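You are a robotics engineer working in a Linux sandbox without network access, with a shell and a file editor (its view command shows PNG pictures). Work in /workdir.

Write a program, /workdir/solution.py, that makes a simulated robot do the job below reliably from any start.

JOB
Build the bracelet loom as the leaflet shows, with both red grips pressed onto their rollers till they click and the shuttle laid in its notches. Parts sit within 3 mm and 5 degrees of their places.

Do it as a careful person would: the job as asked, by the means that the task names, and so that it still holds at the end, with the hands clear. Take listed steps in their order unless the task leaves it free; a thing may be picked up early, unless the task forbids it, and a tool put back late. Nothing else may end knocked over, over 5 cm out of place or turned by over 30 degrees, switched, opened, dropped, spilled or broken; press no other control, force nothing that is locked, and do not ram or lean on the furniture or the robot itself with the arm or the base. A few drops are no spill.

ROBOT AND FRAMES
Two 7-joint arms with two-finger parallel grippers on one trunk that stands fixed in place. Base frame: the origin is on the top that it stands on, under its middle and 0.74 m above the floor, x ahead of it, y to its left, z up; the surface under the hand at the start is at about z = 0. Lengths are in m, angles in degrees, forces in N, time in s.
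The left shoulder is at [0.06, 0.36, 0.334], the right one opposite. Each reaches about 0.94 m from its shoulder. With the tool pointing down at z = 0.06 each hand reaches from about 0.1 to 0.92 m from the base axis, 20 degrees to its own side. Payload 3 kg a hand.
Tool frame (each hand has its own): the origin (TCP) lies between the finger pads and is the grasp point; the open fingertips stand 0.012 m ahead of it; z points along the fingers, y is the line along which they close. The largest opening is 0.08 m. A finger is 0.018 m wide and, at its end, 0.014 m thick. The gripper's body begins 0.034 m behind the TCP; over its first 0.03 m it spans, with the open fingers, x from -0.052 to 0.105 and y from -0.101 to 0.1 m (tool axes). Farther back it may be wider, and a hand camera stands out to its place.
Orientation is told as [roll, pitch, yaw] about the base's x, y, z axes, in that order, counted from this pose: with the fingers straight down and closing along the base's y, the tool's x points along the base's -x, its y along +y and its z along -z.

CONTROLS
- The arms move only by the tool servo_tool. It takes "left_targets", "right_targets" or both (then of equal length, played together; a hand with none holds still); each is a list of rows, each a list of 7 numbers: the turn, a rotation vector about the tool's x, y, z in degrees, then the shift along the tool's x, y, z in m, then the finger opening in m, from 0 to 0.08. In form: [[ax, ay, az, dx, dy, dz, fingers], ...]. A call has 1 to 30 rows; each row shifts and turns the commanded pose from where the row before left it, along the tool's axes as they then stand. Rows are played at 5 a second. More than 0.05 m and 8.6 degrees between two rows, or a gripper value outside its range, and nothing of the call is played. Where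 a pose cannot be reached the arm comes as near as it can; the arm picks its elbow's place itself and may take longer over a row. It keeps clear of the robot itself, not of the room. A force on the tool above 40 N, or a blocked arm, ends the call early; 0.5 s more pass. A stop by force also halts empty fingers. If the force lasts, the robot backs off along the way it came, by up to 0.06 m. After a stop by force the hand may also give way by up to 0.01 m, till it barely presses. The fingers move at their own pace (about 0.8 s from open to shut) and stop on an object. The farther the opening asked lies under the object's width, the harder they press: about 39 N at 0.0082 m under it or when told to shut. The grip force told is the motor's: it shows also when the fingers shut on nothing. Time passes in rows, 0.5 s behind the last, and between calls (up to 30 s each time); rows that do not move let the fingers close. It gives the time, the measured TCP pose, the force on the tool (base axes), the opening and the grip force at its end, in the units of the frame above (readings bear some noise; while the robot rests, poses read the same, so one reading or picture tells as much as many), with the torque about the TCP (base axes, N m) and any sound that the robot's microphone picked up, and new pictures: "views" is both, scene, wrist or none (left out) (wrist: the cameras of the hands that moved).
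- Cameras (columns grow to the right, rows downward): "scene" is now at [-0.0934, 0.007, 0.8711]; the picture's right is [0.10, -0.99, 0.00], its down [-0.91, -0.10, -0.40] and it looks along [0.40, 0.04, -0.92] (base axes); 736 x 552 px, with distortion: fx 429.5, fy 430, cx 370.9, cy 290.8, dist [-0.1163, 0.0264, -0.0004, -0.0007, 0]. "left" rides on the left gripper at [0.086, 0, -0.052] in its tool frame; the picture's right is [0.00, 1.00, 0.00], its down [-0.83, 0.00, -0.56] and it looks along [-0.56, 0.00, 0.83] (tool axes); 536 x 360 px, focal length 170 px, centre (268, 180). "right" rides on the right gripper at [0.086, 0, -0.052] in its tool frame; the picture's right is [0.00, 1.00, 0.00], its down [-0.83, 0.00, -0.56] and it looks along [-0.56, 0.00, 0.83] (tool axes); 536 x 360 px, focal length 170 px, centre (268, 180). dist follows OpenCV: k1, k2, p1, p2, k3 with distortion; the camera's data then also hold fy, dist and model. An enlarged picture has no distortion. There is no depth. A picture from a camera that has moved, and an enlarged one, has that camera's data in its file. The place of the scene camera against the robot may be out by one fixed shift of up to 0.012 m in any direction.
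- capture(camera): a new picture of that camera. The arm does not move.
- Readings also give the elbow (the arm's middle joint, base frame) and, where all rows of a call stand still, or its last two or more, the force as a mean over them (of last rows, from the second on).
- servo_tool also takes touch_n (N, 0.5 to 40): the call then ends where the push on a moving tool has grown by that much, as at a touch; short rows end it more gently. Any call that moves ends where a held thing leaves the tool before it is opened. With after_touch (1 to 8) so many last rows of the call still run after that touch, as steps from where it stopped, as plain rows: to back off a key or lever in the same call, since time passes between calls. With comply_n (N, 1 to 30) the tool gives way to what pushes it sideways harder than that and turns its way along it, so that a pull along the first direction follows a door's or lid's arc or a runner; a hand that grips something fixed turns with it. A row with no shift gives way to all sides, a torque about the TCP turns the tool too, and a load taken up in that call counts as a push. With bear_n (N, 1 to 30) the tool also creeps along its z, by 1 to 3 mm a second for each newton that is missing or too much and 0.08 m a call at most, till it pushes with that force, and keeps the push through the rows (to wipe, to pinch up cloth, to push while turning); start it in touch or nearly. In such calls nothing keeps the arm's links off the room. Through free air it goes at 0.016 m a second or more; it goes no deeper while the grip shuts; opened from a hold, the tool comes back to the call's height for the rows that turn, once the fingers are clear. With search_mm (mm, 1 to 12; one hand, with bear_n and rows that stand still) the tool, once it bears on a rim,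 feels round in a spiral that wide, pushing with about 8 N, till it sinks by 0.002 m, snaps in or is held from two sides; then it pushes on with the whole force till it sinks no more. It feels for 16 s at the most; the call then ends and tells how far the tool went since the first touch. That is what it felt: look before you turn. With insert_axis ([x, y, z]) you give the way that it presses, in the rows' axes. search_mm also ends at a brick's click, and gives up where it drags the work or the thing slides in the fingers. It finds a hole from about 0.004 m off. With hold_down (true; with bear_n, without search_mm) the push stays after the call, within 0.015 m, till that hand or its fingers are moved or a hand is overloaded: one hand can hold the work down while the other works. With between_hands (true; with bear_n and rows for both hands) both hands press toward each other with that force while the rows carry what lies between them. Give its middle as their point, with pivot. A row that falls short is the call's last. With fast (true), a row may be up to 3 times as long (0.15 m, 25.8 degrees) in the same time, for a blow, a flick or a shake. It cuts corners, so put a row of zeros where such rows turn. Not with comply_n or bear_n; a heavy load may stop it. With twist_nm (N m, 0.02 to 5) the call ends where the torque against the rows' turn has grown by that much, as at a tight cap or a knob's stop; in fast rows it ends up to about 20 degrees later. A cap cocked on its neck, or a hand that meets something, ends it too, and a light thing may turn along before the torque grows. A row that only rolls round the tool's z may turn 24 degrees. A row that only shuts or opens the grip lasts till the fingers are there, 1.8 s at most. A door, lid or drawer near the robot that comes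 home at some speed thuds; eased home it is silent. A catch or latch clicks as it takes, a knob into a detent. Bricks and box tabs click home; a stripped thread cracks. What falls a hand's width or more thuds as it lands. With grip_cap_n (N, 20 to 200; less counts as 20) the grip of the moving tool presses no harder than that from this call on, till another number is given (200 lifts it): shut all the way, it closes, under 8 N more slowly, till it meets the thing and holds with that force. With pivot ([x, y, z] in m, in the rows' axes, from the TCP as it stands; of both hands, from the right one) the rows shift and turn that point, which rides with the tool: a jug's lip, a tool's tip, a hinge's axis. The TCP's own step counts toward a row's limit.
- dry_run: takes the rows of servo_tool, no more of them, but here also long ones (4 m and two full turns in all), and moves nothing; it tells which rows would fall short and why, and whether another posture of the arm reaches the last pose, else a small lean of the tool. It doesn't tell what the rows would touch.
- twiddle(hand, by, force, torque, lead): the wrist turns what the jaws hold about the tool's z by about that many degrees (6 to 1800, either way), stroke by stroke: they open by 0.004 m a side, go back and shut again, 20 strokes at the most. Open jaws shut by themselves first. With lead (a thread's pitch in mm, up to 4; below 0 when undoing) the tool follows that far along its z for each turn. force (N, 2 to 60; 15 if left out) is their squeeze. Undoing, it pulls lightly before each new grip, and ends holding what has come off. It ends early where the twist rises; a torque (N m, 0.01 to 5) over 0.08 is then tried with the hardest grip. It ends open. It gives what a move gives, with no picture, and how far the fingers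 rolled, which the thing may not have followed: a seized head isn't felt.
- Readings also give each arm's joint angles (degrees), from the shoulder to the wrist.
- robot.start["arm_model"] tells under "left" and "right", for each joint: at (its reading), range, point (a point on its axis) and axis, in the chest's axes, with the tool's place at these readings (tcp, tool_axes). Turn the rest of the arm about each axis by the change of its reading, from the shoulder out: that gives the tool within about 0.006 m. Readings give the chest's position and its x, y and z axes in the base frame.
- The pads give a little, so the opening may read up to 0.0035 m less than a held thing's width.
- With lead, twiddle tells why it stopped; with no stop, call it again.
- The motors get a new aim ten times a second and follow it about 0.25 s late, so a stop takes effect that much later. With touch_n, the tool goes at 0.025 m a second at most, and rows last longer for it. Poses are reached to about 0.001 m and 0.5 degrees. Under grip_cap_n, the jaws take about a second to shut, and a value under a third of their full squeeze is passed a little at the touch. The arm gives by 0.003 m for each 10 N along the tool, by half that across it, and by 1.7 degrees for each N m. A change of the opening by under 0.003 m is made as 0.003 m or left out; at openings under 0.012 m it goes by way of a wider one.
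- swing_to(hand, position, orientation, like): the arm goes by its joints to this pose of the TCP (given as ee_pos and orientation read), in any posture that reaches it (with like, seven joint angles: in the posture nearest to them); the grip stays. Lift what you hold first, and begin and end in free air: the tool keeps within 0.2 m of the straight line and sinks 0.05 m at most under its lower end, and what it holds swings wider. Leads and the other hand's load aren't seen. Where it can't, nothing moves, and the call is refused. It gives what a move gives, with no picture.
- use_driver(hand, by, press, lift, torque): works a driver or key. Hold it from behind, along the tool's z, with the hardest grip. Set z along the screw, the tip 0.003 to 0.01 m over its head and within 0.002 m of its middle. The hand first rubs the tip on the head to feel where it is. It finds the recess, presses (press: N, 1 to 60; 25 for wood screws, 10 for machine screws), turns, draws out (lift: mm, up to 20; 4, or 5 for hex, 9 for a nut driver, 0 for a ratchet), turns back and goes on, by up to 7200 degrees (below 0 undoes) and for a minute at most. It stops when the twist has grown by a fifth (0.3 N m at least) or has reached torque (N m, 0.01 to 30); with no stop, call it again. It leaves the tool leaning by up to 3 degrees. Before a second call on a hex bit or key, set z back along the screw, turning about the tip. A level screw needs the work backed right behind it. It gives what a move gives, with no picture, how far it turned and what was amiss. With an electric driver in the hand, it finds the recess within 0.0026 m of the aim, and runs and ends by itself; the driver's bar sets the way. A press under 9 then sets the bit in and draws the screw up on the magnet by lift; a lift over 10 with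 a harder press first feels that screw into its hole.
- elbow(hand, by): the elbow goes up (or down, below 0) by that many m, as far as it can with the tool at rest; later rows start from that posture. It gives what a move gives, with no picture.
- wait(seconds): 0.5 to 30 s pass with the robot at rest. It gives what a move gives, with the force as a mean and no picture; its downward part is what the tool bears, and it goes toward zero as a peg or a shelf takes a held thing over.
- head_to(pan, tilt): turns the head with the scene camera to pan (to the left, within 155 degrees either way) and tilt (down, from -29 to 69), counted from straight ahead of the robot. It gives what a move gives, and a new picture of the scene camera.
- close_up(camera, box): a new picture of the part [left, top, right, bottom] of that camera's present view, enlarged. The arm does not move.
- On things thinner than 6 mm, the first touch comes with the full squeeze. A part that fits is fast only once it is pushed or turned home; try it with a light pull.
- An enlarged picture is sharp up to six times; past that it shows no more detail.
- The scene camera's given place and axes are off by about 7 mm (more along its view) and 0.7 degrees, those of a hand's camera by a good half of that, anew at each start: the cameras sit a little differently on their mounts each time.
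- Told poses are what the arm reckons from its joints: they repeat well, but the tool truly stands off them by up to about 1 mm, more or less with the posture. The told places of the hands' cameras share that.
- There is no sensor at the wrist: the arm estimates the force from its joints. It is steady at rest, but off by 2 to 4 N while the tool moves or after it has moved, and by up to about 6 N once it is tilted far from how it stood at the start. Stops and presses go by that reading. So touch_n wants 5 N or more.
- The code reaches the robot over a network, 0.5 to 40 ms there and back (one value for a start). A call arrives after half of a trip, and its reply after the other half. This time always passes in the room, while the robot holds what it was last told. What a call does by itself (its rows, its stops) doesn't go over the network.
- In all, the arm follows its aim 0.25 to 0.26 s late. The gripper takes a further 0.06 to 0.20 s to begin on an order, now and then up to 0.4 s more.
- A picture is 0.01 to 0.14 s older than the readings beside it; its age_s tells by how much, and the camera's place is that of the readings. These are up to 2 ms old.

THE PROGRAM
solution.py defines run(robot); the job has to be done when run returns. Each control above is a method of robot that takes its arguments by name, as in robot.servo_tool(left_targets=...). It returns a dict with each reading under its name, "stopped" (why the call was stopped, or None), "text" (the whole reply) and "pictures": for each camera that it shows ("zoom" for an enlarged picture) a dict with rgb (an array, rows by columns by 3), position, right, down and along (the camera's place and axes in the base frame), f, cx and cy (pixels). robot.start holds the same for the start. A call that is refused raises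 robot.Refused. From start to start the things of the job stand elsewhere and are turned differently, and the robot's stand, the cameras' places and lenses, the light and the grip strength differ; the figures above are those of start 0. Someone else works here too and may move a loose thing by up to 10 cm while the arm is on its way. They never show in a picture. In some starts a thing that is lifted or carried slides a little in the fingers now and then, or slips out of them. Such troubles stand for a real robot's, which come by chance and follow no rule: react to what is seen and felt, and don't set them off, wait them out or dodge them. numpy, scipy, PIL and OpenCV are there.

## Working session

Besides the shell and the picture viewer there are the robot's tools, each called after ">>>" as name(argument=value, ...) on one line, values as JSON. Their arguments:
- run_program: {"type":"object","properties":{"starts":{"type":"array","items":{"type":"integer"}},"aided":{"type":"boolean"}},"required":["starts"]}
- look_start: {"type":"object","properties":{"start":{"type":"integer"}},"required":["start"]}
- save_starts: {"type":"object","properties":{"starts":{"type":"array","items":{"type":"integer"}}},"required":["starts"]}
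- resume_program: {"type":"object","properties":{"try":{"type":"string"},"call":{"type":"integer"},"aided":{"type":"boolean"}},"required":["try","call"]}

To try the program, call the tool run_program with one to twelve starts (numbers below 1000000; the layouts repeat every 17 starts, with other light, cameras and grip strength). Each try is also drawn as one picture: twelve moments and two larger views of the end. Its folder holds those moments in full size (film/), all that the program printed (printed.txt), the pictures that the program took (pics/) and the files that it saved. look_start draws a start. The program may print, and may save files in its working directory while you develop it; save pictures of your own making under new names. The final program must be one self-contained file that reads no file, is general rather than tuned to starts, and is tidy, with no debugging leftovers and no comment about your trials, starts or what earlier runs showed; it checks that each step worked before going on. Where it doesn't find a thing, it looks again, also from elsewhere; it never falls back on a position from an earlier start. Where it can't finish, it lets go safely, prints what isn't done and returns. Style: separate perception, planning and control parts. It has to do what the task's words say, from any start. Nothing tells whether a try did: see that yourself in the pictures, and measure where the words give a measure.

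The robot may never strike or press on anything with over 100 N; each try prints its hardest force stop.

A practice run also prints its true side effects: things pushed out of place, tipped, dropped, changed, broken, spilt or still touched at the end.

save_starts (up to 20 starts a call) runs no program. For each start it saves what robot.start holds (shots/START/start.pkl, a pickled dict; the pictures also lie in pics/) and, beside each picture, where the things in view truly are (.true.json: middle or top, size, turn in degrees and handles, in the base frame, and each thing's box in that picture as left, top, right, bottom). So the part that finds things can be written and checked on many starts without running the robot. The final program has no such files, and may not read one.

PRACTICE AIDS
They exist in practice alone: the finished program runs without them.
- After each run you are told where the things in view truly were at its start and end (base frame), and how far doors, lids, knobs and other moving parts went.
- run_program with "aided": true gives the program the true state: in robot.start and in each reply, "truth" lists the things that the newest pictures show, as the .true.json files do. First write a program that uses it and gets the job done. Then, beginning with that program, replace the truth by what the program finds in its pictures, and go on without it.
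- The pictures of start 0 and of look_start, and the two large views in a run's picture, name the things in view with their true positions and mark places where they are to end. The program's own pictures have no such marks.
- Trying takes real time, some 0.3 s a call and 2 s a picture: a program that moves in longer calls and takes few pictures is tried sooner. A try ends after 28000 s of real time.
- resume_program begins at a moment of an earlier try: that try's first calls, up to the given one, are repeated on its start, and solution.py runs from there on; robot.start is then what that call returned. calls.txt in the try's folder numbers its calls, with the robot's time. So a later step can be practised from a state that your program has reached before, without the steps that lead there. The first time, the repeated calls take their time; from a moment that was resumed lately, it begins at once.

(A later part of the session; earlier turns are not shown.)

```bash
cd /workdir && cat dev/p2_perception.py
```

```text
# ======================================================================================
# Perception
# ======================================================================================

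# A colour is a stroke in the plane of log(red/green) and log(blue/green), counted from the
# table's colour: its two ends and its width.
COLOURS = {
    "wood": ((0.29, -0.35), (0.47, -0.70), 0.10),
    "brown": ((0.30, -0.14), (0.60, -0.51), 0.10),
    "red": ((0.62, -0.12), (1.25, -0.26), 0.15),
    "pink": ((0.55, 0.06), (0.75, 0.17), 0.14),
    "teal": ((-0.32, -0.03), (-0.85, -0.04), 0.18),
    "white": ((0.14, -0.16), (0.24, -0.29), 0.09),
    "steel": ((0.0, 0.0), (0.2, -0.15), 0.15),
    "any": ((0.0, 0.0), (0.1, 0.0), 10.0),
}
# How far a pose may be off before a fit: along its own x, y, z in mm, then round them in degrees.
ON_TABLE, RIGHT_ON_TABLE = (10, 10, 0.5, 0.05, 0.05, 5), (20, 20, 0.01, 0.01, 0.01, 5)
FIRM_IN_HAND, SLID_IN_HAND = (1, 0.8, 1, 0.2, 0.5, 0.3), (10, 0.8, 10, 0.3, 15, 0.4)
ROLLED_IN_HAND = (10, 4, 10, 15, 15, 0.4)
IN_SEAT, ON_AXLE = (1.5, 1, 1, 1.5, 1, 1), (4, 1, 1, 20, 1, 1)
FREE, FIXED = (10,) * 6, (0.001,) * 6
HAND_MOUNT, SCENE_MOUNT = (5, 5, 5, 0.6, 0.6, 0.6), (6, 6, 8, 0.5, 0.5, 0.5)
ARM_PLAY, CAMERA_PLAY = (0.5, 0.5, 0.5, 0.04, 0.04, 0.04), (2, 2, 2, 0.2, 0.2, 0.2)
# How far from its expected place an edge is looked for, round by round.
COARSE = (20 * MM, 12 * MM, 7 * MM)
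FINE = (5 * MM, 2.5 * MM, 1.2 * MM, 0.8 * MM)
WORK_AREA = np.array([(0.0, -0.75), (0.66, 0.7)])
UNIT_BALL = unit(box((-1, 0, 1), (-1, 0, 1), (-1, 0, 1)))


def ramp(value, start, end):
    """Runs from 0 at start to 1 at end."""
    return np.clip((value - start) / (end - start), 0, 1)


def best_of(trials):
    """Of some tuples that begin with a score, the one that scores most."""
    return max(trials, key=lambda trial: trial[0])


def chroma(rgb):
    logs = np.log(rgb.astype(np.float32) + 4)
    return logs[..., ::2] - logs[..., 1:2]


def table_chroma(rgb):
    """The table is the bluest large thing in view, which gives a camera's colour cast."""
    values = chroma(cv2.GaussianBlur(rgb, (0, 0), 2)).reshape(-1, 2)
    blueness = values[:, 1] - values[:, 0]
    low, high = np.percentile(blueness, (82, 97))
    return np.median(values[(blueness >= low) & (blueness <= high)], axis=0)


class Frame:
    """A pose relative to a parent, which is another frame, a hand's name or None."""

    def __init__(self, local, parent=None):
        self.local, self.parent = local, parent

    def expected(self):
        """The local pose that a fit keeps near to."""
        return self.local

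    def pose(self, tools=None):
        if self.parent is None:
            return self.local
        outer = tools[self.parent] if self.parent in HANDS else self.parent.pose(tools)
        return outer @ self.local

    def chain(self):
        return [self] + (self.parent.chain() if isinstance(self.parent, Frame) else [])


class Correction(Frame):
    """How a camera or a held part truly sits against its reckoned pose."""

    def __init__(self, parent=None):
        super().__init__(IDENTITY, parent)

    def expected(self):
        return IDENTITY


class Body(Frame):
    """A frame that carries a shape."""

    def __init__(self, shape, local=None, parent=None):
        super().__init__(local, parent)
        self.shape = shape


def told_pose(picture, camera, state):
    """Where the robot reckons a camera to be."""
    if camera in HANDS:
        return state.tools[camera] @ HAND_CAMERA
    axes = np.array([picture["right"], picture["down"], picture["along"]]).T
    return make_pose(Rotation.from_matrix(axes).as_matrix(), picture["position"])


def window_round(picture, points):
    """The part of a camera's picture that holds points, which are given in the camera's frame."""
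    flat = points[:, :2] / np.maximum(points[:, 2:], 0.01)
    if picture.get("dist") is not None:
        square = dot(flat, flat)[:, None].clip(max=2)
        flat = flat * (1 + picture["dist"][0] * square + picture["dist"][1] * square ** 2)
    size = np.array(picture["rgb"].shape[1::-1])
    pixels = (flat * picture["f"] + (picture["cx"], picture["cy"])).clip(0, size)
    half = size * np.clip((np.ptp(pixels, axis=0) / size).max(), 1 / 6, 1) / 2
    middle = ((pixels.min(axis=0) + pixels.max(axis=0)) / 2).clip(half, size - half)
    return np.r_[middle - half, middle + half].round().astype(int).tolist()


def padded(shape, pose, margin):
    """Corners of a box that holds a posed shape with a margin to spare."""
    return apply(pose, box(*zip(shape.low - margin, shape.high + margin)) / MM)


class View:
    """A picture without distortion, with its camera and the robot's state at that moment."""

    def __init__(self, picture, camera, mount, cast, state):
        rgb = picture["rgb"]
        self.focal = picture["f"]
        self.centre = np.array([picture["cx"], picture["cy"]]) - 0.5
        if picture.get("dist") is not None:
            pinhole = np.diag([self.focal, self.focal, 1.0])
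            pinhole[:2, 2] = self.centre
            lens = pinhole.copy()
            lens[1, 1] = picture["fy"]
            rgb = cv2.undistort(rgb, lens, np.asarray(picture["dist"], float), None, pinhole)
        self.image = cv2.GaussianBlur(rgb.astype(np.float32), (0, 0), 0.8)
        self.size = np.array(rgb.shape[1::-1])
        self.told = told_pose(picture, camera, state)
        self.mount, self.state = mount, state
        self.play, self.play_spread = Correction(), CAMERA_PLAY
        self._chroma, self._misses = chroma(self.image) - cast, {}
        self.shade_leeway = 1.25 + 4 * ramp(self.image.mean(axis=-1), 75, 15) ** 2
        self.covered = self._robot_mask()

    def pose(self):
        return self.told @ self.play.local @ self.mount.local

    def inherit_play(self, earlier):
        """Keeps the play that was fitted for an earlier view from the same place."""
        self.play, self.play_spread = Frame(earlier.play.local), FIXED

    def project(self, points):
        seen = apply(inverse(self.pose()), points)
        return seen[..., :2] / np.maximum(seen[..., 2:], 1e-3) * self.focal + self.centre

    def scale(self, place):
        """Pixels to the metre at a place."""
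        return self.focal / np.linalg.norm(place - self.pose()[:3, 3])

    def on_plane(self, pixels, height):
        """Where the rays through pixels meet a level plane."""
        camera, flat = self.pose(), (np.asarray(pixels) - self.centre) / self.focal
        rays = np.concatenate([flat, np.ones_like(flat[..., :1])], axis=-1) @ camera[:3, :3].T
        return camera[:3, 3] + rays * (height - camera[2, 3]) / np.minimum(rays[..., 2:], -1e-6)

    def likeness(self, colour, leeway=1.0):
        """How much each pixel looks like a colour, from 0 to 1."""
        if colour not in self._misses:
            start, end, width = (np.float32(value) for value in COLOURS[colour])
            stroke, offset = end - start, self._chroma - start
            share = np.clip(offset @ stroke / (stroke @ stroke), 0, 1)
            miss = np.linalg.norm(offset - share[..., None] * stroke, axis=-1)
            self._misses[colour] = miss / width
        return ramp(self._misses[colour] / leeway, 1, 0.5).astype(np.float32)

    def paint(self, mask, corners, origin=(0, 0)):
        """Fills in the outline of a convex piece, as far as it lies before the camera."""
        depths = apply(inverse(self.pose()), corners)[:, 2:] - 0.02
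        ahead = depths[:, 0] > 0
        if ahead.any():
            shares = depths[ahead, None] / (depths[ahead, None] - depths[~ahead])
            cuts = corners[ahead, None] * (1 - shares) + corners[~ahead] * shares
            pixels = self.project(np.vstack([corners[ahead], cuts.reshape(-1, 3)])) - origin
            cv2.fillConvexPoly(mask, cv2.convexHull(np.int32(np.round(pixels * 16))), 1, shift=4)

    def _robot_mask(self):
        """Pixels that show the robot rather than the table."""
        mask = np.zeros(self.size[::-1], np.uint8)
        for hand in HANDS:
            balls = apply(inverse(self.pose()), arm_balls(hand, self.state.joints[hand]))
            for ball, radius in zip(balls[1:], BALL_RADII[1:]):
                if ball[2] > 1.5 * radius:
                    self.paint(mask, apply(self.pose(), ball + radius * UNIT_BALL))
        return mask

    def solids(self, bodies):
        """Shapes and poses of some bodies and of both grippers at the moment of the picture."""
        tools, openings = self.state.tools, self.state.openings
        solids = [(body.shape, body.pose(tools)) for body in bodies]
        for hand in HANDS:
            solids += [(PALM, tools[hand]), *finger_solids(tools[hand], openings[hand])]
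        return solids


class Edges:
    """The edges of a body that a view should show, and the evidence for them in the picture."""

    STEP = 0.75

    def __init__(self, view, body, others):
        self.view, self.body = view, body
        shape, pose = body.shape, body.pose(view.state.tools)
        eye = view.pose()[:3, 3]
        sight = unit(apply(inverse(pose), eye) - shape.edge_points)
        first, second = shape.edge_normals
        facing = np.stack([dot(first, sight), dot(second, sight)])
        # A flat face that is seen at a grazing angle mirrors the room and has no colour of its own.
        rim = (facing - np.where(dot(first, second) < 0.3, 0.1, 0)).prod(axis=0) < 0
        crease = (facing.min(axis=0) > 0.15) & (dot(first, second) < 0.3)
        across = np.cross(shape.edge_directions, sight)
        chosen = (rim | crease) & (np.linalg.norm(across, axis=1) > 0.25)
        across = unit(across * np.sign(dot(across, first + second))[:, None])
        inset = (first + second) / (1 + dot(first, second))[:, None]
        points = shape.edge_points + (rim * shape.bevel)[:, None] * (across - inset)

        world = apply(pose, shape.edge_points)
        pixels = view.project(world)
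        chosen &= ((pixels > 4) & (pixels < view.size - 5)).all(axis=1)
        index = np.flatnonzero(chosen)
        index = index[view.covered[tuple(pixels[index].round().astype(int).T[::-1])] == 0]
        for solid, place in view.solids([body, *(other for other in others if other is not body)]):
            local = inverse(place)
            index = index[~solid.hides(apply(local, eye), apply(local, world[index]))]
        self.points, self.across, self.rim = points[index], across[index], rim[index]
        self.directions, self.colours = shape.edge_directions[index], shape.edge_colours[index]

    def scan(self, reach, off_colour=0.1):
        """Scores, along the normal of each edge point, how much the picture looks like that edge.

        Sheen can hide a part's colour, so an edge of another colour still counts as off_colour.
        """
        view, pose = self.view, self.body.pose(self.view.state.tools)
        self.world = apply(pose, self.points)
        self.seen = apply(inverse(view.pose()), self.world)
        self.scale = view.focal / np.maximum(self.seen[:, 2], 0.01)
        self.pixels = view.project(self.world)
        along = unit(view.project(apply(pose, self.points + MM * self.directions)) - self.pixels)
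        outward = view.project(apply(pose, self.points + MM * self.across)) - self.pixels
        self.normals = unit(outward - along * dot(outward, along)[:, None])
        self.reach = np.clip(reach * self.scale, 2, 50)
        count = int(self.reach.max() / self.STEP) + 8
        self.offsets = np.arange(-count, count + 1) * self.STEP
        grid = np.float32(self.pixels[:, None] + self.offsets[:, None] * self.normals[:, None])

        def sample(image):
            return cv2.remap(image, grid, None, cv2.INTER_LINEAR, borderMode=cv2.BORDER_REPLICATE)

        profile = sample(view.image)
        self.slope = np.linalg.norm(gaussian_filter1d(profile, 1.2, axis=1, order=1), axis=-1)
        contrast = self.slope / (gaussian_filter1d(profile.mean(axis=-1), 4, axis=1) + 40)
        likeness = np.zeros(grid.shape[:2], np.float32)
        for colour in np.unique(self.colours):
            rows = self.colours == colour
            likeness[rows] = sample(view.likeness(colour, view.shade_leeway))[rows]
        likeness = off_colour + (1 - off_colour) * gaussian_filter1d(likeness, 1.5, axis=1)
        inside, outside = np.roll(likeness, 5, axis=1), np.roll(likeness, -5, axis=1)
        plausible = inside * np.where(self.rim[:, None], 1 - 0.5 * outside, 0.5 * outside)
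        before, after = np.roll(self.slope, 1, axis=1), np.roll(self.slope, -1, axis=1)
        peaks = (self.slope >= before) & (self.slope > after)
        peaks &= np.abs(self.offsets) <= self.reach[:, None]
        self.scores = peaks * plausible * contrast ** 2 / (contrast ** 2 + 0.025 ** 2)

    def match(self, expected):
        """Offset in pixels and score of the best edge near an expected offset, for each point."""
        nearness = np.exp(-2 * ((self.offsets - expected[:, None]) / self.reach[:, None]) ** 2)
        best = (self.scores * nearness).argmax(axis=1).clip(1, len(self.offsets) - 2)
        rows = np.arange(len(best))
        before, at, after = (self.slope[rows, best + k] for k in (-1, 0, 1))
        fine = 0.5 * (after - before) / np.maximum(2 * at - before - after, 1e-6)
        return self.offsets[best] + self.STEP * fine.clip(-1, 1), self.scores[rows, best]

    def jacobians(self):
        """How each point moves along its normal when one of the frames under it is moved."""
        view = self.view
        depth = -dot(self.normals, self.seen[:, :2] / self.seen[:, 2:])
        pull = np.c_[self.normals, depth] * self.scale[:, None]
        camera = -np.c_[pull, np.cross(self.seen, pull)]
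        found = {view.mount: camera, view.play: camera}
        for frame in self.body.chain():
            pose = frame.pose(view.state.tools)
            local = pull @ view.pose()[:3, :3].T @ pose[:3, :3]
            found[frame] = np.c_[local, np.cross(apply(inverse(pose), self.world), local)]
        return found


def visible_edges(views, bodies, others):
    edges = [Edges(view, body, others) for view in views for body in bodies]
    return [edge for edge in edges if len(edge.points) > 3]


def fit(views, bodies, spreads, others=(), reaches=FINE):
    """Adjusts frames until the edges of the bodies lie on the edges in the pictures.

    spreads tells for each frame to adjust how far it may be off; others may hide the bodies.
    """
    columns = {frame: slice(6 * k, 6 * k + 6) for k, frame in enumerate(spreads)}
    back = {frame: inverse(frame.expected()) for frame in spreads}
    units = np.repeat([MM, np.radians(1)], 3)
    stiffness = np.concatenate([(np.array(spread) * units) ** -2.0 for spread in spreads.values()])
    for reach in reaches:
        terms = []
        for edges in visible_edges(views, bodies, others):
            edges.scan(reach, 0.3 * ramp(reach, 6 * MM, 2.5 * MM))
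            jacobian = np.zeros((len(edges.points), len(stiffness)))
            for frame, block in edges.jacobians().items():
                if frame in columns:
                    jacobian[:, columns[frame]] = block
            terms.append((edges, jacobian))
        drift = np.concatenate([to_twist(back[frame] @ frame.local) for frame in spreads])
        step = np.zeros(len(stiffness))
        for tolerance in (1.0, 0.6, 0.4, 0.3):
            normal, gradient = np.diag(stiffness), -stiffness * drift
            for edges, jacobian in terms:
                expected = jacobian @ step
                offsets, scores = edges.match(expected)
                variance = 8 * (0.3 ** 2 + (0.12 * MM * edges.scale) ** 2)
                miss = (offsets - expected) / (tolerance * edges.reach)
                weighted = jacobian.T * (scores ** 2 / variance / (1 + miss ** 2) ** 2)
                normal, gradient = normal + weighted @ jacobian, gradient + weighted @ offsets
            step = np.linalg.solve(normal, gradient)
        for frame, column in columns.items():
            frame.local = frame.local @ from_twist(step[column])


def agreement(views, bodies, others=()):
    """The share of the bodies' visible edges that the pictures bear out, from 0 to 1."""
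    found = total = 0.0
    for edges in visible_edges(views, bodies, others):
        edges.scan(0.8 * MM)
        weights = np.where(edges.rim, 1, 0.5)
        found += ramp(edges.scores.max(axis=1) / weights, 0.1, 0.4) @ weights
        total += weights.sum()
    return found / (total + 4)


def silhouette(view, shape, pose, colours=COLOURS, corner=(0, 0), size=None):
    """Mask of a shape, or of its pieces of some colours, in a window of the picture."""
    mask = np.zeros((view.size if size is None else size)[::-1], np.uint8)
    for corners, colour in zip(shape.pieces, shape.colours):
        if colour in colours:
            view.paint(mask, apply(pose, corners), corner)
    return mask


def covering(view, bodies, colours=COLOURS):
    """Mask of the robot, the wall and some bodies, or their pieces of some colours."""
    mask = view.covered.copy()
    for shape, pose in [*view.solids(bodies), (WALL, IDENTITY)]:
        mask |= silhouette(view, shape, pose, colours)
    return mask


def unexplained(view, colour, known):
    """Mask of where a view shows a colour that none of the known bodies accounts for."""
    explained = cv2.dilate(covering(view, known, (colour, "any")), None, iterations=2)
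    mask = np.uint8(view.likeness(colour) > 0.5) & ~explained
    return cv2.morphologyEx(mask, cv2.MORPH_OPEN, np.ones((2, 2)))


def patches(view, mask, radius):
    """Middle pixel and half size of each patch that may be a part of a radius, largest first."""
    stats = cv2.connectedComponentsWithStats(np.uint8(mask))[2][1:]
    for left, top, width, height, area in sorted(stats, key=lambda patch: -patch[4]):
        pixel = np.array([left + width / 2, top + height / 2])
        place = view.on_plane(pixel, 0.02)
        inside = (WORK_AREA[0] < place[:2]).all() and (place[:2] < WORK_AREA[1]).all()
        if inside and area > max(12, (0.2 * radius * view.scale(place)) ** 2):
            yield pixel, min(60, max(width, height) // 2 + 2)


class ColourSearch:
    """Looks for a kind of part anywhere on the table by the patch of colour that it would show."""

    RING = 3

    def __init__(self, view, kind, known):
        self.view, self.kind = view, kind
        self.unseen = covering(view, known) > 0
        self.likeness = np.where(self.unseen, np.float32(0.2), view.likeness(kind.colour))

    def _scores(self, pose, slack):
        """How well the patch fits for each shift of up to slack pixels; 1 is perfect."""
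        pixels = self.view.project(apply(pose, self.kind.shape.corners))
        corner = np.floor(pixels.min(axis=0)).astype(int) - self.RING - 2
        size = np.ceil(pixels.max(axis=0)).astype(int) + self.RING + 3 - corner
        if (size > 2 * self.view.size).any():
            return np.zeros((2 * slack + 1, 2 * slack + 1), np.float32)
        patch = silhouette(self.view, self.kind.shape, pose, [self.kind.colour], corner, size)
        whole = silhouette(self.view, self.kind.shape, pose, COLOURS, corner, size)
        ring = cv2.dilate(whole, None, iterations=self.RING + 1) - cv2.dilate(whole, None)
        inner = patch * cv2.blur(np.float32(patch), (3, 3)) ** 3
        kernel = np.float32(inner / max(inner.sum(), 1) - 0.7 * ring / max(ring.sum(), 1))
        window = cv2.warpAffine(self.likeness, np.c_[np.eye(2), slack - corner].astype(float),
                                tuple((size + 2 * slack).tolist()), flags=cv2.INTER_NEAREST,
                                borderValue=0.2)
        return cv2.matchTemplate(window, kernel, cv2.TM_CCORR)

    def slide(self, pose, slack):
        """The best score near a pose, and the pose shifted there."""
        _, score, _, place = cv2.minMaxLoc(self._scores(pose, slack))
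        middle = apply(pose, self.kind.shape.middle)
        there = self.view.on_plane(self.view.project(middle) + place - slack, middle[2])
        return score, moved(pose, there - middle)

    def is_gone(self, pose):
        """True if the place is in plain view and does not show the part."""
        patch = silhouette(self.view, self.kind.shape, pose, [self.kind.colour]) > 0
        return patch.any() and self.unseen[patch].mean() < 0.25 and self.slide(pose, 2)[0] < 0.3

    def best_turn(self, pixel, slack, lie, yaws=range(0, 360, 10)):
        """Score and pose of the best match near a pixel, for one way to lie."""
        centre = self.kind.shape.middle
        middle = apply(lie, centre)

        def placed(place, yaw):
            return shift(*place[:2]) @ turn("z", yaw) @ shift(*-middle[:2]) @ lie

        place = self.view.on_plane(pixel, middle[2])
        for narrower in (3, 1, 0):
            trials = [(*self.slide(placed(place, yaw), slack), yaw) for yaw in yaws]
            score, pose, yaw = best_of(trials)
            place, yaws, slack = apply(pose, centre), yaw + narrower * np.arange(-2, 3), 4
        return score, pose

    def candidates(self, least=0.33):
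        """Scores and poses of what may be the part, the likeliest first."""
        found = [self.best_turn(pixel, slack, lie)
                 for pixel, slack in patches(self.view, self.likeness > 0.5, self.kind.shape.radius)
                 for lie in self.kind.lies]
        return sorted((hit for hit in found if hit[0] > least), key=lambda hit: -hit[0])


class StraySearch:
    """Looks in several views for a part near a place; it may lie on other things at any slant."""

    SAMPLES = 120

    def __init__(self, views, shape, place, known):
        self.shape, self.place, self.random = shape, place, np.random.default_rng(0)
        telling = np.flatnonzero(~np.isin(shape.edge_colours, ("any", "steel")))
        chosen = self.random.choice(telling, self.SAMPLES, replace=False)
        self.clues, self.count = [], len(views) * self.SAMPLES
        for view, colour in itertools.product(views, np.unique(shape.edge_colours[chosen])):
            points = shape.edge_points[chosen][shape.edge_colours[chosen] == colour]
            plain = view.likeness(colour) > 0.5 + covering(view, known, ["any"])
            masks = plain, unexplained(view, colour, known)
            distances = np.array([cv2.distanceTransform(np.uint8(mask == 0), cv2.DIST_L2, 3)
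                                  for mask in masks])
            self.clues.append((view, points, distances / view.scale(place), covering(view, known)))

    def scores(self, poses, blur=3 * MM):
        """For each pose the share of the part that falls on its colour.

        What may be hidden counts less, and a good deal of the colour has to be such as no known
        body accounts for.
        """
        borne_out = novel = 0.0
        for view, points, distances, covered in self.clues:
            placed = points @ poses[:, :3, :3].transpose(0, 2, 1) + poses[:, None, :3, 3]
            pixels = view.project(placed).round().astype(int)
            columns, rows = pixels.clip(0, view.size - 1).T
            beyond = np.abs(pixels.T - (columns, rows)).max(axis=0) / view.scale(self.place)
            on_colour, on_novel = ramp(distances[:, rows, columns] + beyond, blur, 0)
            above_table = ramp(placed[..., 2].T, -blur, 0)
            credit = np.maximum(on_colour, 0.35 * covered[rows, columns])
            borne_out += (credit * above_table).sum(axis=0)
            novel += on_novel.sum(axis=0)
        return borne_out / self.count * ramp(novel / self.count, 0, 0.4)

    def _jolted(self, poses, shifts, rotations):
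        jolts = np.tile(IDENTITY, (len(poses), 1, 1))
        jolts[:, :3, :3], jolts[:, :3, 3] = rotations.as_matrix(), shifts + self.shape.middle
        return poses @ jolts @ shift(*-self.shape.middle)

    def candidates(self, starts=3000, climbers=150):
        """Poses that random climbs from many starts end at, the likeliest first."""
        random, radius = self.random, self.shape.radius
        spans = self.shape.high - self.shape.middle
        levers = np.sqrt(spans @ spans - spans ** 2)
        poses = self._jolted(np.tile(shift(*self.place - self.shape.middle), (starts, 1, 1)),
                             random.normal(0, 0.02 + radius / 6, (starts, 3)),
                             Rotation.random(starts, random))
        poses = poses[np.argsort(-self.scores(poses, 0.04))[:climbers]]
        for blur in np.geomspace(0.04, 3 * MM, 25):
            scores = self.scores(poses, blur)
            for _ in range(12):
                shifts, arcs = random.normal(0, blur / 4, (2, climbers, 3))
                trials = self._jolted(poses, shifts, Rotation.from_rotvec(arcs / levers))
                gains = np.maximum(self.scores(trials, blur) - scores, 0)
                poses[gains > 0], scores = trials[gains > 0], scores + gains
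        return poses[np.argsort(-scores)]
```

```bash
cd /workdir && cat dev/p2b_world.py dev/p1_models.py
```

```text
class Part(Body):
    """A part of the kit: loose on the table, held in a hand, or seated in the loom."""

    def __init__(self, kind, local, parent=None):
        super().__init__(kind.shape, local, parent)
        self.kind, self.seat, self.clicked = kind, None, False
        self.last_agreement = 0.8
        self.play = ON_AXLE if kind in (ROLLER, GRIP) else IN_SEAT
        self.slip = ROLLED_IN_HAND if kind is SHUTTLE else SLID_IN_HAND

    def awaits_click(self):
        return self.kind is GRIP and not self.clicked

    def rests(self):
        """The rest that the part is in: a plate can only stand on its edge if one holds it."""
        stands = self.kind.rest and np.allclose(self.local[2], self.kind.lies[0][2], atol=3 * MM)
        return [Body(self.kind.rest, self.local, self.parent)] if stands else []


def levelled(pose):
    return shift(*pose[:2, 3]) @ turn("z", heading(pose[:3, 0]))


def half_turned(shape, pose):
    """The pose turned end for end about the upright through the shape's middle."""
    middle = shift(*apply(pose, shape.middle))
    return middle @ turn("z", 180) @ inverse(middle) @ pose


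def nearest_twin(kind, pose, other):
    """Of the poses in which a part looks as it does at pose, the one that is nearest to other."""
    return min((pose @ twin for twin in kind.twins), key=lambda twin: separation(twin, other)[1])


def mismatch(kind, pose, other):
    return separation(nearest_twin(kind, pose, other), other)


def displacement(shape, a, b):
    """How far any corner of a shape moves from one pose to another."""
    return np.linalg.norm(apply(a - b, shape.corners), axis=1).max()


def nearest_lie(kind, pose):
    """Of the poses in which a part lies right on the table, the one that is nearest to a pose."""
    lies = [lie @ twin for lie in kind.lies for twin in kind.twins]
    flats = [levelled(pose @ inverse(lie)) @ lie for lie in lies]
    return min(flats, key=lambda flat: displacement(kind.shape, flat, pose))


def distinct(kind, poses, count):
    """The first few poses that differ clearly from all before them."""
    chosen = []
    for pose in poses:
        if len(chosen) < count and all(mismatch(kind, pose, other)[1] > 25 for other in chosen):
            chosen.append(pose)
    return chosen


def touches(part, bodies, margin=3 * MM):
    return gap([(part.shape, part.pose())], [(body.shape, body.pose()) for body in bodies]) < margin


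def uppermost(parts):
    """Those loose parts that no other one leans on; one that is askew leans on what it touches."""
    askew = [part for part in parts
             if not np.allclose(part.local, nearest_lie(part.kind, part.local), atol=MM)]
    return [part for part in parts if part in askew or not touches(part, askew)]


def sits_in(seat, pose):
    """True if a pose in the loom's frame is in a seat; a grip need only be on its axle."""
    miss = to_twist(inverse(seat.pose) @ nearest_twin(seat.kind, pose, seat.pose))
    angle = np.degrees(np.linalg.norm(miss[4 if seat.kind in (ROLLER, GRIP) else 3:]))
    if seat.kind is GRIP:
        return abs(miss[0]) < seat.depth and np.linalg.norm(miss[1:3]) < 5 * MM and angle < 25
    return np.linalg.norm(miss[:3]) < 2.7 * MM and angle < 4.5


class World:
    """What is known about the things on the table, and where a hand has got stuck."""

    def __init__(self):
        self.base = None
        self.parts, self.rests, self.furniture, self.snags = [], [], [], []
        self.holds = {hand: Correction(hand) for hand in HANDS}
        self.widths, self.clicked_seats = {}, set()

    def bodies(self, *without):
        everything = [self.base, *self.parts, *self.rests, *self.furniture]
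        return [body for body in everything if body and body not in without]

    def solids(self, *without):
        """Shapes and poses of the bodies that are not in a hand."""
        return [(body.shape, body.pose()) for body in self.bodies(*map(self.held, HANDS), *without)]

    def loose(self, kind=None):
        return [part for part in self.parts if part.parent is None and kind in (None, part.kind)]

    def fallen_on_loom(self):
        return [part for part in self.loose() if touches(part, [self.base, *self.seated()], 2 * MM)]

    def seated(self, kind=None):
        return [part for part in self.parts if part.seat and kind in (None, part.kind)]

    def unclicked(self):
        return [grip for grip in self.seated(GRIP) if not grip.clicked]

    def held(self, hand):
        return next((part for part in self.parts if part.parent is self.holds[hand]), None)

    def missing(self):
        return [kind for kind, count in KIT
                for _ in range(count - sum(part.kind is kind for part in self.parts))]

    def open_seats(self):
        return [seat for seat in SEATS if all(part.seat is not seat for part in self.parts)]

    def due_seats(self):
        seats = self.open_seats()
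        return [seat for seat in seats if seat.kind is seats[0].kind]

    def in_hand(self, hand):
        """The pose of the held part in the tool's frame."""
        return self.holds[hand].local @ self.held(hand).local

    def grasp(self, hand):
        """How a hand holds its part, for planning; a slight correction is left aside."""
        is_slight = separation(self.holds[hand].local, IDENTITY)[0] < 2.5 * MM
        in_hand = self.held(hand).local if is_slight else self.in_hand(hand)
        return Pinch(inverse(in_hand), self.widths[hand], 0)

    def add(self, kind, pose):
        part = Part(kind, pose)
        self.parts.append(part)
        self.rests += part.rests()
        self.lay(part, pose)

    def forget(self, part):
        self.parts.remove(part)

    def grab(self, hand, part, in_hand, width):
        self.holds[hand].local, self.widths[hand] = IDENTITY, width
        part.parent, part.local, part.seat = self.holds[hand], in_hand, None

    def lay(self, part, pose):
        """Notes where a part has come to rest, which may be one of the open seats."""
        part.parent, part.local, part.seat = None, pose, None
        local = inverse(self.base.local) @ pose
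        for seat in self.open_seats():
            if seat.kind is part.kind and sits_in(seat, local):
                short = min(0, (inverse(seat.pose) @ local)[0, 3]) if part.awaits_click() else 0
                part.parent, part.local, part.seat = self.base, seat.pose @ shift(x=short), seat
        part.clicked &= part.seat is not None

    def fit_loom(self, views, reaches=FINE, without=None):
        """Fits the loom to the first view, and the other views to that and to what is held.

        Returns the loom's agreement.
        """
        loom = [self.base, *(part for part in self.seated() if part is not without)]
        held = [part for part in map(self.held, HANDS) if part and views[1:]]
        self.base.local = levelled(self.base.local)
        spreads = {self.base: ON_TABLE} | {part.parent: FIRM_IN_HAND for part in held}
        spreads |= {view.play: view.play_spread for view in views[1:]}
        fit(views, loom + held, spreads, self.bodies(), reaches)
        return agreement(views, loom, self.bodies())

    def _track(self, views, part, frame, steady, astray):
        """Fits a part as if it had stayed put and, unless that does well, as if it had moved.

        Returns the agreement, and whether a move explains the pictures clearly better.
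        """
        start, trials = frame.expected(), []
        for spread, reaches in ((steady, FINE), (astray, FINE), (astray, COARSE + FINE)):
            frame.local = start
            fit(views, [part], {frame: spread}, self.bodies(), reaches)
            score, has_moved = agreement(views, [part], self.bodies()), spread is astray
            trials.append((score - has_moved * (0.36 - 0.3 * score), score, has_moved, frame.local))
            if score > 0.85:
                break
        log("track", part.kind.name, *[(round(float(t[1]), 2), tw(inverse(start) @ t[3])) for t in trials])
        _, score, has_moved, frame.local = best_of(trials)
        return score, has_moved

    def fit_held(self, views, hand):
        """Fits how a part sits in a hand, where it may have slid; returns the agreement."""
        part = self.held(hand)
        score, has_slid = self._track(views, part, self.holds[hand], FIRM_IN_HAND, part.slip)
        if has_slid:
            log("SLID")
            self.grab(hand, part, self.in_hand(hand), self.widths[hand])
        return score

    def fit_seated(self, views, part):
        """The agreement and the fitted pose of a part that should be in its seat."""
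        self.fit_loom(views, without=part)
        seated = part.local
        score, _ = self._track(views, part, part, part.play, FREE)
        pose, part.local = part.pose(), seated
        return score, pose

    def looks_disturbed(self, view, part):
        """True if the scene camera bears a seated part out much less than it did last time."""
        seated, before = part.local, part.last_agreement
        fit([view], [part], {part: part.play}, self.bodies(), FINE[1:])
        part.last_agreement = agreement([view], [part], self.bodies())
        part.local = seated
        return part.last_agreement < before - 0.2


def find_leaflet(view):
    """The leaflet, which stands at the far side of the table and faces the robot."""
    search = ColourSearch(view, LEAFLET, [])
    places = np.array(list(itertools.product((0.5, 0.6), np.linspace(-0.3, 0.3, 5), [0.13])))
    hits = [search.best_turn(pixel, 35, IDENTITY, (-98, -90, -82))
            for pixel in view.project(places)]
    boards = [Body(LEAFLET.shape, pose) for _, pose in hits]
    for board in boards:
        fit([view], [board], {board: (20, 20, 6, 0.5, 0.5, 5)}, reaches=COARSE + FINE[:1])
    return max(boards, key=lambda board: agreement([view], [board]))


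def try_lying(view, kind, pose, others):
    """How well a part that lies about at a pose fits a view, and its fitted pose."""
    footing, eye = Frame(shift(*pose[:2, 3])), view.pose()[:3, 3]
    part = Part(kind, inverse(footing.local) @ pose, footing)
    others = others + part.rests()
    depth_error = 6 * np.linalg.norm(pose[:3, 3] - eye) ** 2
    fit([view], [part], {footing: (10, 10, 0.3 + depth_error, 0.05, 0.05, 5)}, others)
    sight = part.pose()[:3, 3] - eye
    place = levelled(moved(footing.local, -sight * footing.local[2, 3] / sight[2]))
    return agreement([view], [part], others), place @ part.local


def identify(view, kind, place, slack, others):
    """Score and pose of the best fit of a part that lies on the table near a place."""
    search, scale, pixel = ColourSearch(view, kind, others), view.scale(place), view.project(place)
    hits = [search.best_turn(pixel, int(slack * scale) + 2, lie) for lie in kind.lies]
    poses = [pose for score, pose in hits if score > best_of(hits)[0] - 0.2]
    poses += [search.slide(half_turned(kind.shape, pose), int(0.02 * scale))[1]
              for pose in poses if mismatch(kind, pose, half_turned(kind.shape, pose))[1] > 1]
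    return best_of(try_lying(view, kind, pose, others) for pose in poses)


def locate(views, kind, place, world):
    """Score and pose of the best fit of a part that lies anyhow near a place."""
    search = StraySearch(views, kind.shape, place, world.bodies())
    middle, near_views = shift(*kind.shape.middle), views[:4]

    def trial(pose, spread=FREE):
        footing = Frame(shift(*(pose @ middle)[:3, 3]))
        part = Part(kind, inverse(footing.local) @ pose, footing)
        others = world.bodies() + Part(kind, pose).rests()
        fit(near_views, [part], {footing: spread}, others, COARSE[2:] + FINE)
        colour_score = search.scores(part.pose()[None])[0]
        return agreement(near_views, [part], others) * colour_score, part.pose()

    guesses = distinct(kind, search.candidates(), 6)
    likeliest = apply(guesses[0], kind.shape.middle)
    _, usual = identify(views[0], kind, likeliest, 0.03, world.bodies(*world.rests))
    score, best = best_of(map(trial, [usual, *guesses]))
    for angles in ((180,), (-14, 14), (180,), (-7, 7)):
        variants = [best @ middle @ turn(axis, angle) @ inverse(middle)
                    for axis in "xyz" for angle in angles]
        score, best = best_of([(score, best), *map(trial, variants)])
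    flats = usual, nearest_lie(kind, best)
    flat_score, flat = best_of(trial(pose, RIGHT_ON_TABLE) for pose in flats)
    change = displacement(kind.shape, nearest_twin(kind, flat, best), best)
    log("locate", kind.name, f"free {score:.2f} flat {flat_score:.2f} {change:.4f}")
    if flat_score > score - 0.05 - 0.2 * ramp(change, 6 * MM, 3 * MM):
        return max(score, flat_score), nearest_lie(kind, flat)
    return score, best


# ======================================================================================
# Models: the kit, the loom that the leaflet shows, and the robot
# ======================================================================================

BASE_TOP = 22
SIDE_Y = 45
SIDE_TOP = 56
TENON_X, TENON_DEPTH = 80, 12
AXLE_RADIUS, AXLE_TIP, AXLE_TAIL = 5, 68, -53
# The cuts in a side's upper edge, in millimetres: middle, width and height of the floor.
ROLLER_CUTS = ((-105, 11, 30), (105, 11, 30))
COMB_CUTS = ((-65, 7, 44), (65, 7, 44))
HEDDLE_CUT = (-18, 9, 38)
SHUTTLE_CUT = (25, 25.5, 49)


def base_shape():
    inner, outer, half = SIDE_Y - 6.1, SIDE_Y + 6.1, 15.1
    heights = (9, BASE_TOP)
    pieces = [box((-140, 140), (-66, 66), (0, 9))]
    pieces += [box((-140, 140), ys, heights)
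               for ys in ((-66, -outer), (-inner, inner), (outer, 66))]
    pieces += [box(xs, ys, heights) for ys in ((-outer, -inner), (inner, outer)) for xs in (
        (-140, -TENON_X - half), (half - TENON_X, TENON_X - half), (TENON_X + half, 140))]
    shape = Shape([(piece, "brown") for piece in pieces])
    on_outside = (np.abs(shape.edge_points[:, :2]) > shape.high[:2] - MM).any(axis=1)
    shape.bevel = 2.3 * MM * on_outside
    return shape


def side_shape():
    cuts = sorted([*ROLLER_CUTS, *COMB_CUTS, HEDDLE_CUT, SHUTTLE_CUT])
    walls = [-130, *(x + sign * width / 2 for x, width, _ in cuts for sign in (-1, 1)), 130]
    pieces = [box((-130, 130), (-6, 6), (0, 30))]
    pieces += [box((x - width / 2, x + width / 2), (-6, 6), (30, floor))
               for x, width, floor in cuts if floor > 30]
    for left, right in zip(walls[::2], walls[1::2]):
        a, b = (4 if abs(wall) == 130 else 1.3 for wall in (left, right))
        pieces.append(plate([(left, 30), (right, 30), (left, SIDE_TOP - a), (left + a, SIDE_TOP),
                             (right - b, SIDE_TOP), (right, SIDE_TOP - b)], 12))
    for x in (-TENON_X, TENON_X):
        pieces.append(plate([(x + sign * half, z) for sign in (-1, 1)
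                             for half, z in ((15, 0), (15, -9), (13.5, -TENON_DEPTH))], 12))
    return Shape([(piece, "wood") for piece in pieces], bevel=0.5 * MM)


def roller_shape():
    drum = lathe([(-38, 12), (-36, 14), (36, 14), (38, 12)], 8, phase=0.5)
    long_end = lathe([(38, AXLE_RADIUS), (AXLE_TIP - 2, AXLE_RADIUS), (AXLE_TIP, 3.6)], 16)
    short_end = lathe([(AXLE_TAIL, AXLE_RADIUS), (-38, AXLE_RADIUS)], 16)
    return Shape([(drum, "wood"), (long_end, "steel"), (short_end, "steel")])


def grip_shape():
    """The bore opens toward +x; the origin lies in the middle of the ribbed ring."""
    core = lathe([(-14, 12), (-11, 15), (7, 15)], 24)
    rib = np.vstack([box((-7, 7), (-3.4, 3.4), (14.5,)), box((-7, 7), (-0.8, 0.8), (16.7,))])
    ribs = [apply(turn("x", angle), rib) for angle in range(0, 360, 30)]
    cap = lathe([(-14.1, 12), (-14, 12)], 24)
    # The bore's rim tells the two ends apart, so its edge counts threefold.
    bore_rims = [(lathe([(7, AXLE_RADIUS), (7.1, AXLE_RADIUS)], 16), "any")] * 3
    return Shape([(piece, "red") for piece in [core, cap, *ribs]] + bore_rims)


def comb_shape():
    pieces = [box((-62, 62), (-3, 3), (8, 28)), box((-35, 35), (-3, 3), (28, 32)),
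              plate([(s * x, z) for s in (-1, 1) for x, z in ((38.4, 8), (38.4, 1.5), (37, 0))], 6)]
    hook = ((51.6, 8), (51.6, 3), (54.5, 0), (58.5, 0), (62, 3.5), (62, 8))
    pieces += [plate([(sign * x, z) for x, z in hook], 6) for sign in (-1, 1)]
    return Shape([(piece, "teal") for piece in pieces], bevel=0.3 * MM)


def heddle_shape():
    pieces = [box((-37, 37), (-4, 4), (0, 72)), box((-60, -37), (-4, 4), (30, 52)),
              box((37, 60), (-4, 4), (30, 52))]
    return Shape([(piece, "white") for piece in pieces], bevel=0.5 * MM)


def shuttle_shape():
    prong = ((31, 0), (65, 0), (75, 7), (75, 12), (31, 12))
    pieces = [(np.array([(sx * x, sy * y, z) for x, y in prong for z in (-2.5, 2.5)]) * MM, "wood")
              for sx in (-1, 1) for sy in (-1, 1)]
    yarn = lathe([(-31, 12.5), (31, 12.5)], 16) * (1, 1, 8.6 / 12.5)
    return Shape(pieces + [(yarn, "pink")])


def leaflet_shape():
    """A propped-up board with a white margin; the origin is the middle of its foot."""
    margin = [box((-210, 210), (0, 2), zs) for zs in ((0, 8), (289, 297))]
    margin += [box(xs, (0, 2), (8, 289)) for xs in ((-210, -202), (202, 210))]
    pieces = [(piece, "white") for piece in margin] + [(box((-202, 202), (0, 2), (8, 289)), "any")]
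    prop = np.vstack([box((-205, 205), (5, 135), (0,)), box((-205, 205), (135,), (255,))])
    board = [(apply(turn("x", -27), piece), colour) for piece, colour in pieces]
    return Shape(board + [(prop, "any")])


@dataclass
class Pinch:
    """A way to hold a part: the tool's pose on it, the width there and how much it is disliked."""
    pose: np.ndarray
    width: float
    cost: float


def pinches(xs, zs, width, roll=0, y=0):
    """Pinches on a grid in millimetres; the first x and the first z are the best."""
    return [Pinch(shift(x * MM, y * MM, z * MM) @ turn("x", roll), width * MM,
                  abs(x) / 25 + min(2, abs(z - zs[0]) / 8)) for x in xs for z in zs]


def edge_pinches(xs, z, width, thickness):
    """Pinches from edge to edge, for a plate that lies on either face."""
    return [pinch for sign in (-1, 1)
            for pinch in pinches(xs, (z,), width, roll=90, y=sign * (15 - thickness / 2))]


@dataclass(eq=False)
class Kind:
    """A kind of part, with the turns that leave it alike, its ways to lie and to be held."""
    name: str
    shape: Shape
    colour: str
    twins: list
    lies: list
    pinches: list = field(default_factory=list)
    rest: Shape = None
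    tilts: tuple = (0, 15, 30, 45, 60, 75)
    stand_backs: tuple = (0,)
    bearing_share: float = 0.0


def turns(axis, count):
    return [turn(axis, 360 * k / count) for k in range(count)]


def lying(height, axis="x", degrees=0):
    return shift(z=height * MM) @ turn(axis, degrees)


LEAFLET = Kind("leaflet", leaflet_shape(), "white", turns("z", 1), [lying(0)])
BASE = Kind("base", base_shape(), "brown", turns("z", 2), [lying(0)])
SIDE = Kind("side", side_shape(), "wood", turns("z", 1),
            [lying(18), lying(6, "x", 90), lying(6, "x", -90)],
            pinches((0, -42, 49, -85, 85), (36, 46, 16), 12)
            + edge_pinches((0, -42, 49, -119, 119), 28, 56, 12),
            rest=Shape([(box((-107, 107), (-23, 23), (-18, -12)), "steel"),
                        (box((-107, 107), (-13, 13), (-12, 10)), "steel")]))
ROLLER = Kind("roller", roller_shape(), "wood", turns("x", 8), [lying(13)],
              pinches((0, -14, 14, -27, 27), (2.5,), 26))
GRIP = Kind("grip", grip_shape(), "red", turns("x", 12),
            [lying(16.4), lying(7, "y", 90), lying(14, "y", -90)],
            pinches((-10, -7, -3, 3), (0,), 33), tilts=(0, 15, 35, 45, 55, 75), stand_backs=(0, 6))
COMB = Kind("comb", comb_shape(), "teal", turns("z", 2), [lying(6), lying(3, "x", 90)],
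            pinches((0, -24, 24), (28, 33, 38.3, 4), 6) + pinches((-52, 52), (20,), 6)
            + edge_pinches((0, -24, 24), 16, 32, 6) + edge_pinches((-55, 55), 14, 28, 6),
            rest=Shape([(box((-35, 35), (-25, 25), (-6, 0)), "steel"),
                        (box((-35, 35), (-9, 9), (0, 12)), "steel")]))
HEDDLE = Kind("heddle", heddle_shape(), "white", turns("z", 2), [lying(6), lying(4, "x", 90)],
              pinches((0, -24, 24), (66, 6), 8) + pinches((-50, 50), (41,), 8)
              + edge_pinches((-50, 50), 41, 22, 8), rest=COMB.rest)
# The shuttle's width is given as it is when squeezed, so that the fingers open little at its seat.
SHUTTLE = Kind("shuttle", shuttle_shape(), "pink",
               [a @ b for a in turns("z", 2) for b in turns("x", 2)], [lying(8.6)],
               pinches((0, -20, 20), (8,), 22) + pinches((-45, 45, -62, 62), (7, 10), 22),
               bearing_share=0.65)
KIT = ((SHUTTLE, 1), (SIDE, 2), (ROLLER, 2), (GRIP, 2), (COMB, 2), (HEDDLE, 1))
UNSURVEYED = Shape([(box((0, 700), (-800, 800), (0, 80)), "any")])


@dataclass(eq=False)
class Seat:
    """A part's place in the loom's frame, and the stroke over which it slides in."""
    name: str
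    kind: Kind
    pose: np.ndarray
    depth: float
    direction: tuple = (0, 0, -1)

    def way_in(self, loom):
        return loom[:3, :3] @ self.direction

    def entry(self, loom):
        """The level shift from the seat to where the part is brought down."""
        return tuple(-(self.depth + 0.012) * self.way_in(loom) * LEVEL)


def across(cut, height):
    """A pose across the loom, over a cut's floor; x points to the loom's front, which is -y."""
    x, _, floor = cut
    return shift(x * MM, 0, (BASE_TOP + floor + height) * MM) @ turn("z", -90)


ENDS = ("left", "right")
GRIP_ON_ROLLER = shift(x=60.5 * MM) @ turn("z", 180)
SEATS = [
    *(Seat(f"{name} side", SIDE, shift(0, y * MM, BASE_TOP * MM), TENON_DEPTH * MM)
      for name, y in (("back", SIDE_Y), ("front", -SIDE_Y))),
    *(Seat(f"{end} roller", ROLLER, across(cut, AXLE_RADIUS), 34 * MM)
      for end, cut in zip(ENDS, ROLLER_CUTS)),
    *(Seat(f"{end} grip", GRIP, across(cut, AXLE_RADIUS) @ GRIP_ON_ROLLER, 15 * MM, (0, 1, 0))
      for end, cut in zip(ENDS, ROLLER_CUTS)),
    *(Seat(f"{end} comb", COMB, across(cut, -8), 20 * MM) for end, cut in zip(ENDS, COMB_CUTS)),
    Seat("heddle", HEDDLE, across(HEDDLE_CUT, -30), 48 * MM),
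    Seat("shuttle", SHUTTLE, across(SHUTTLE_CUT, 2.5), 7 * MM)]


def seats_of(kind):
    return [seat for seat in SEATS if seat.kind is kind]


def seats_before(seat):
    return SEATS[:SEATS.index(seat)]
```

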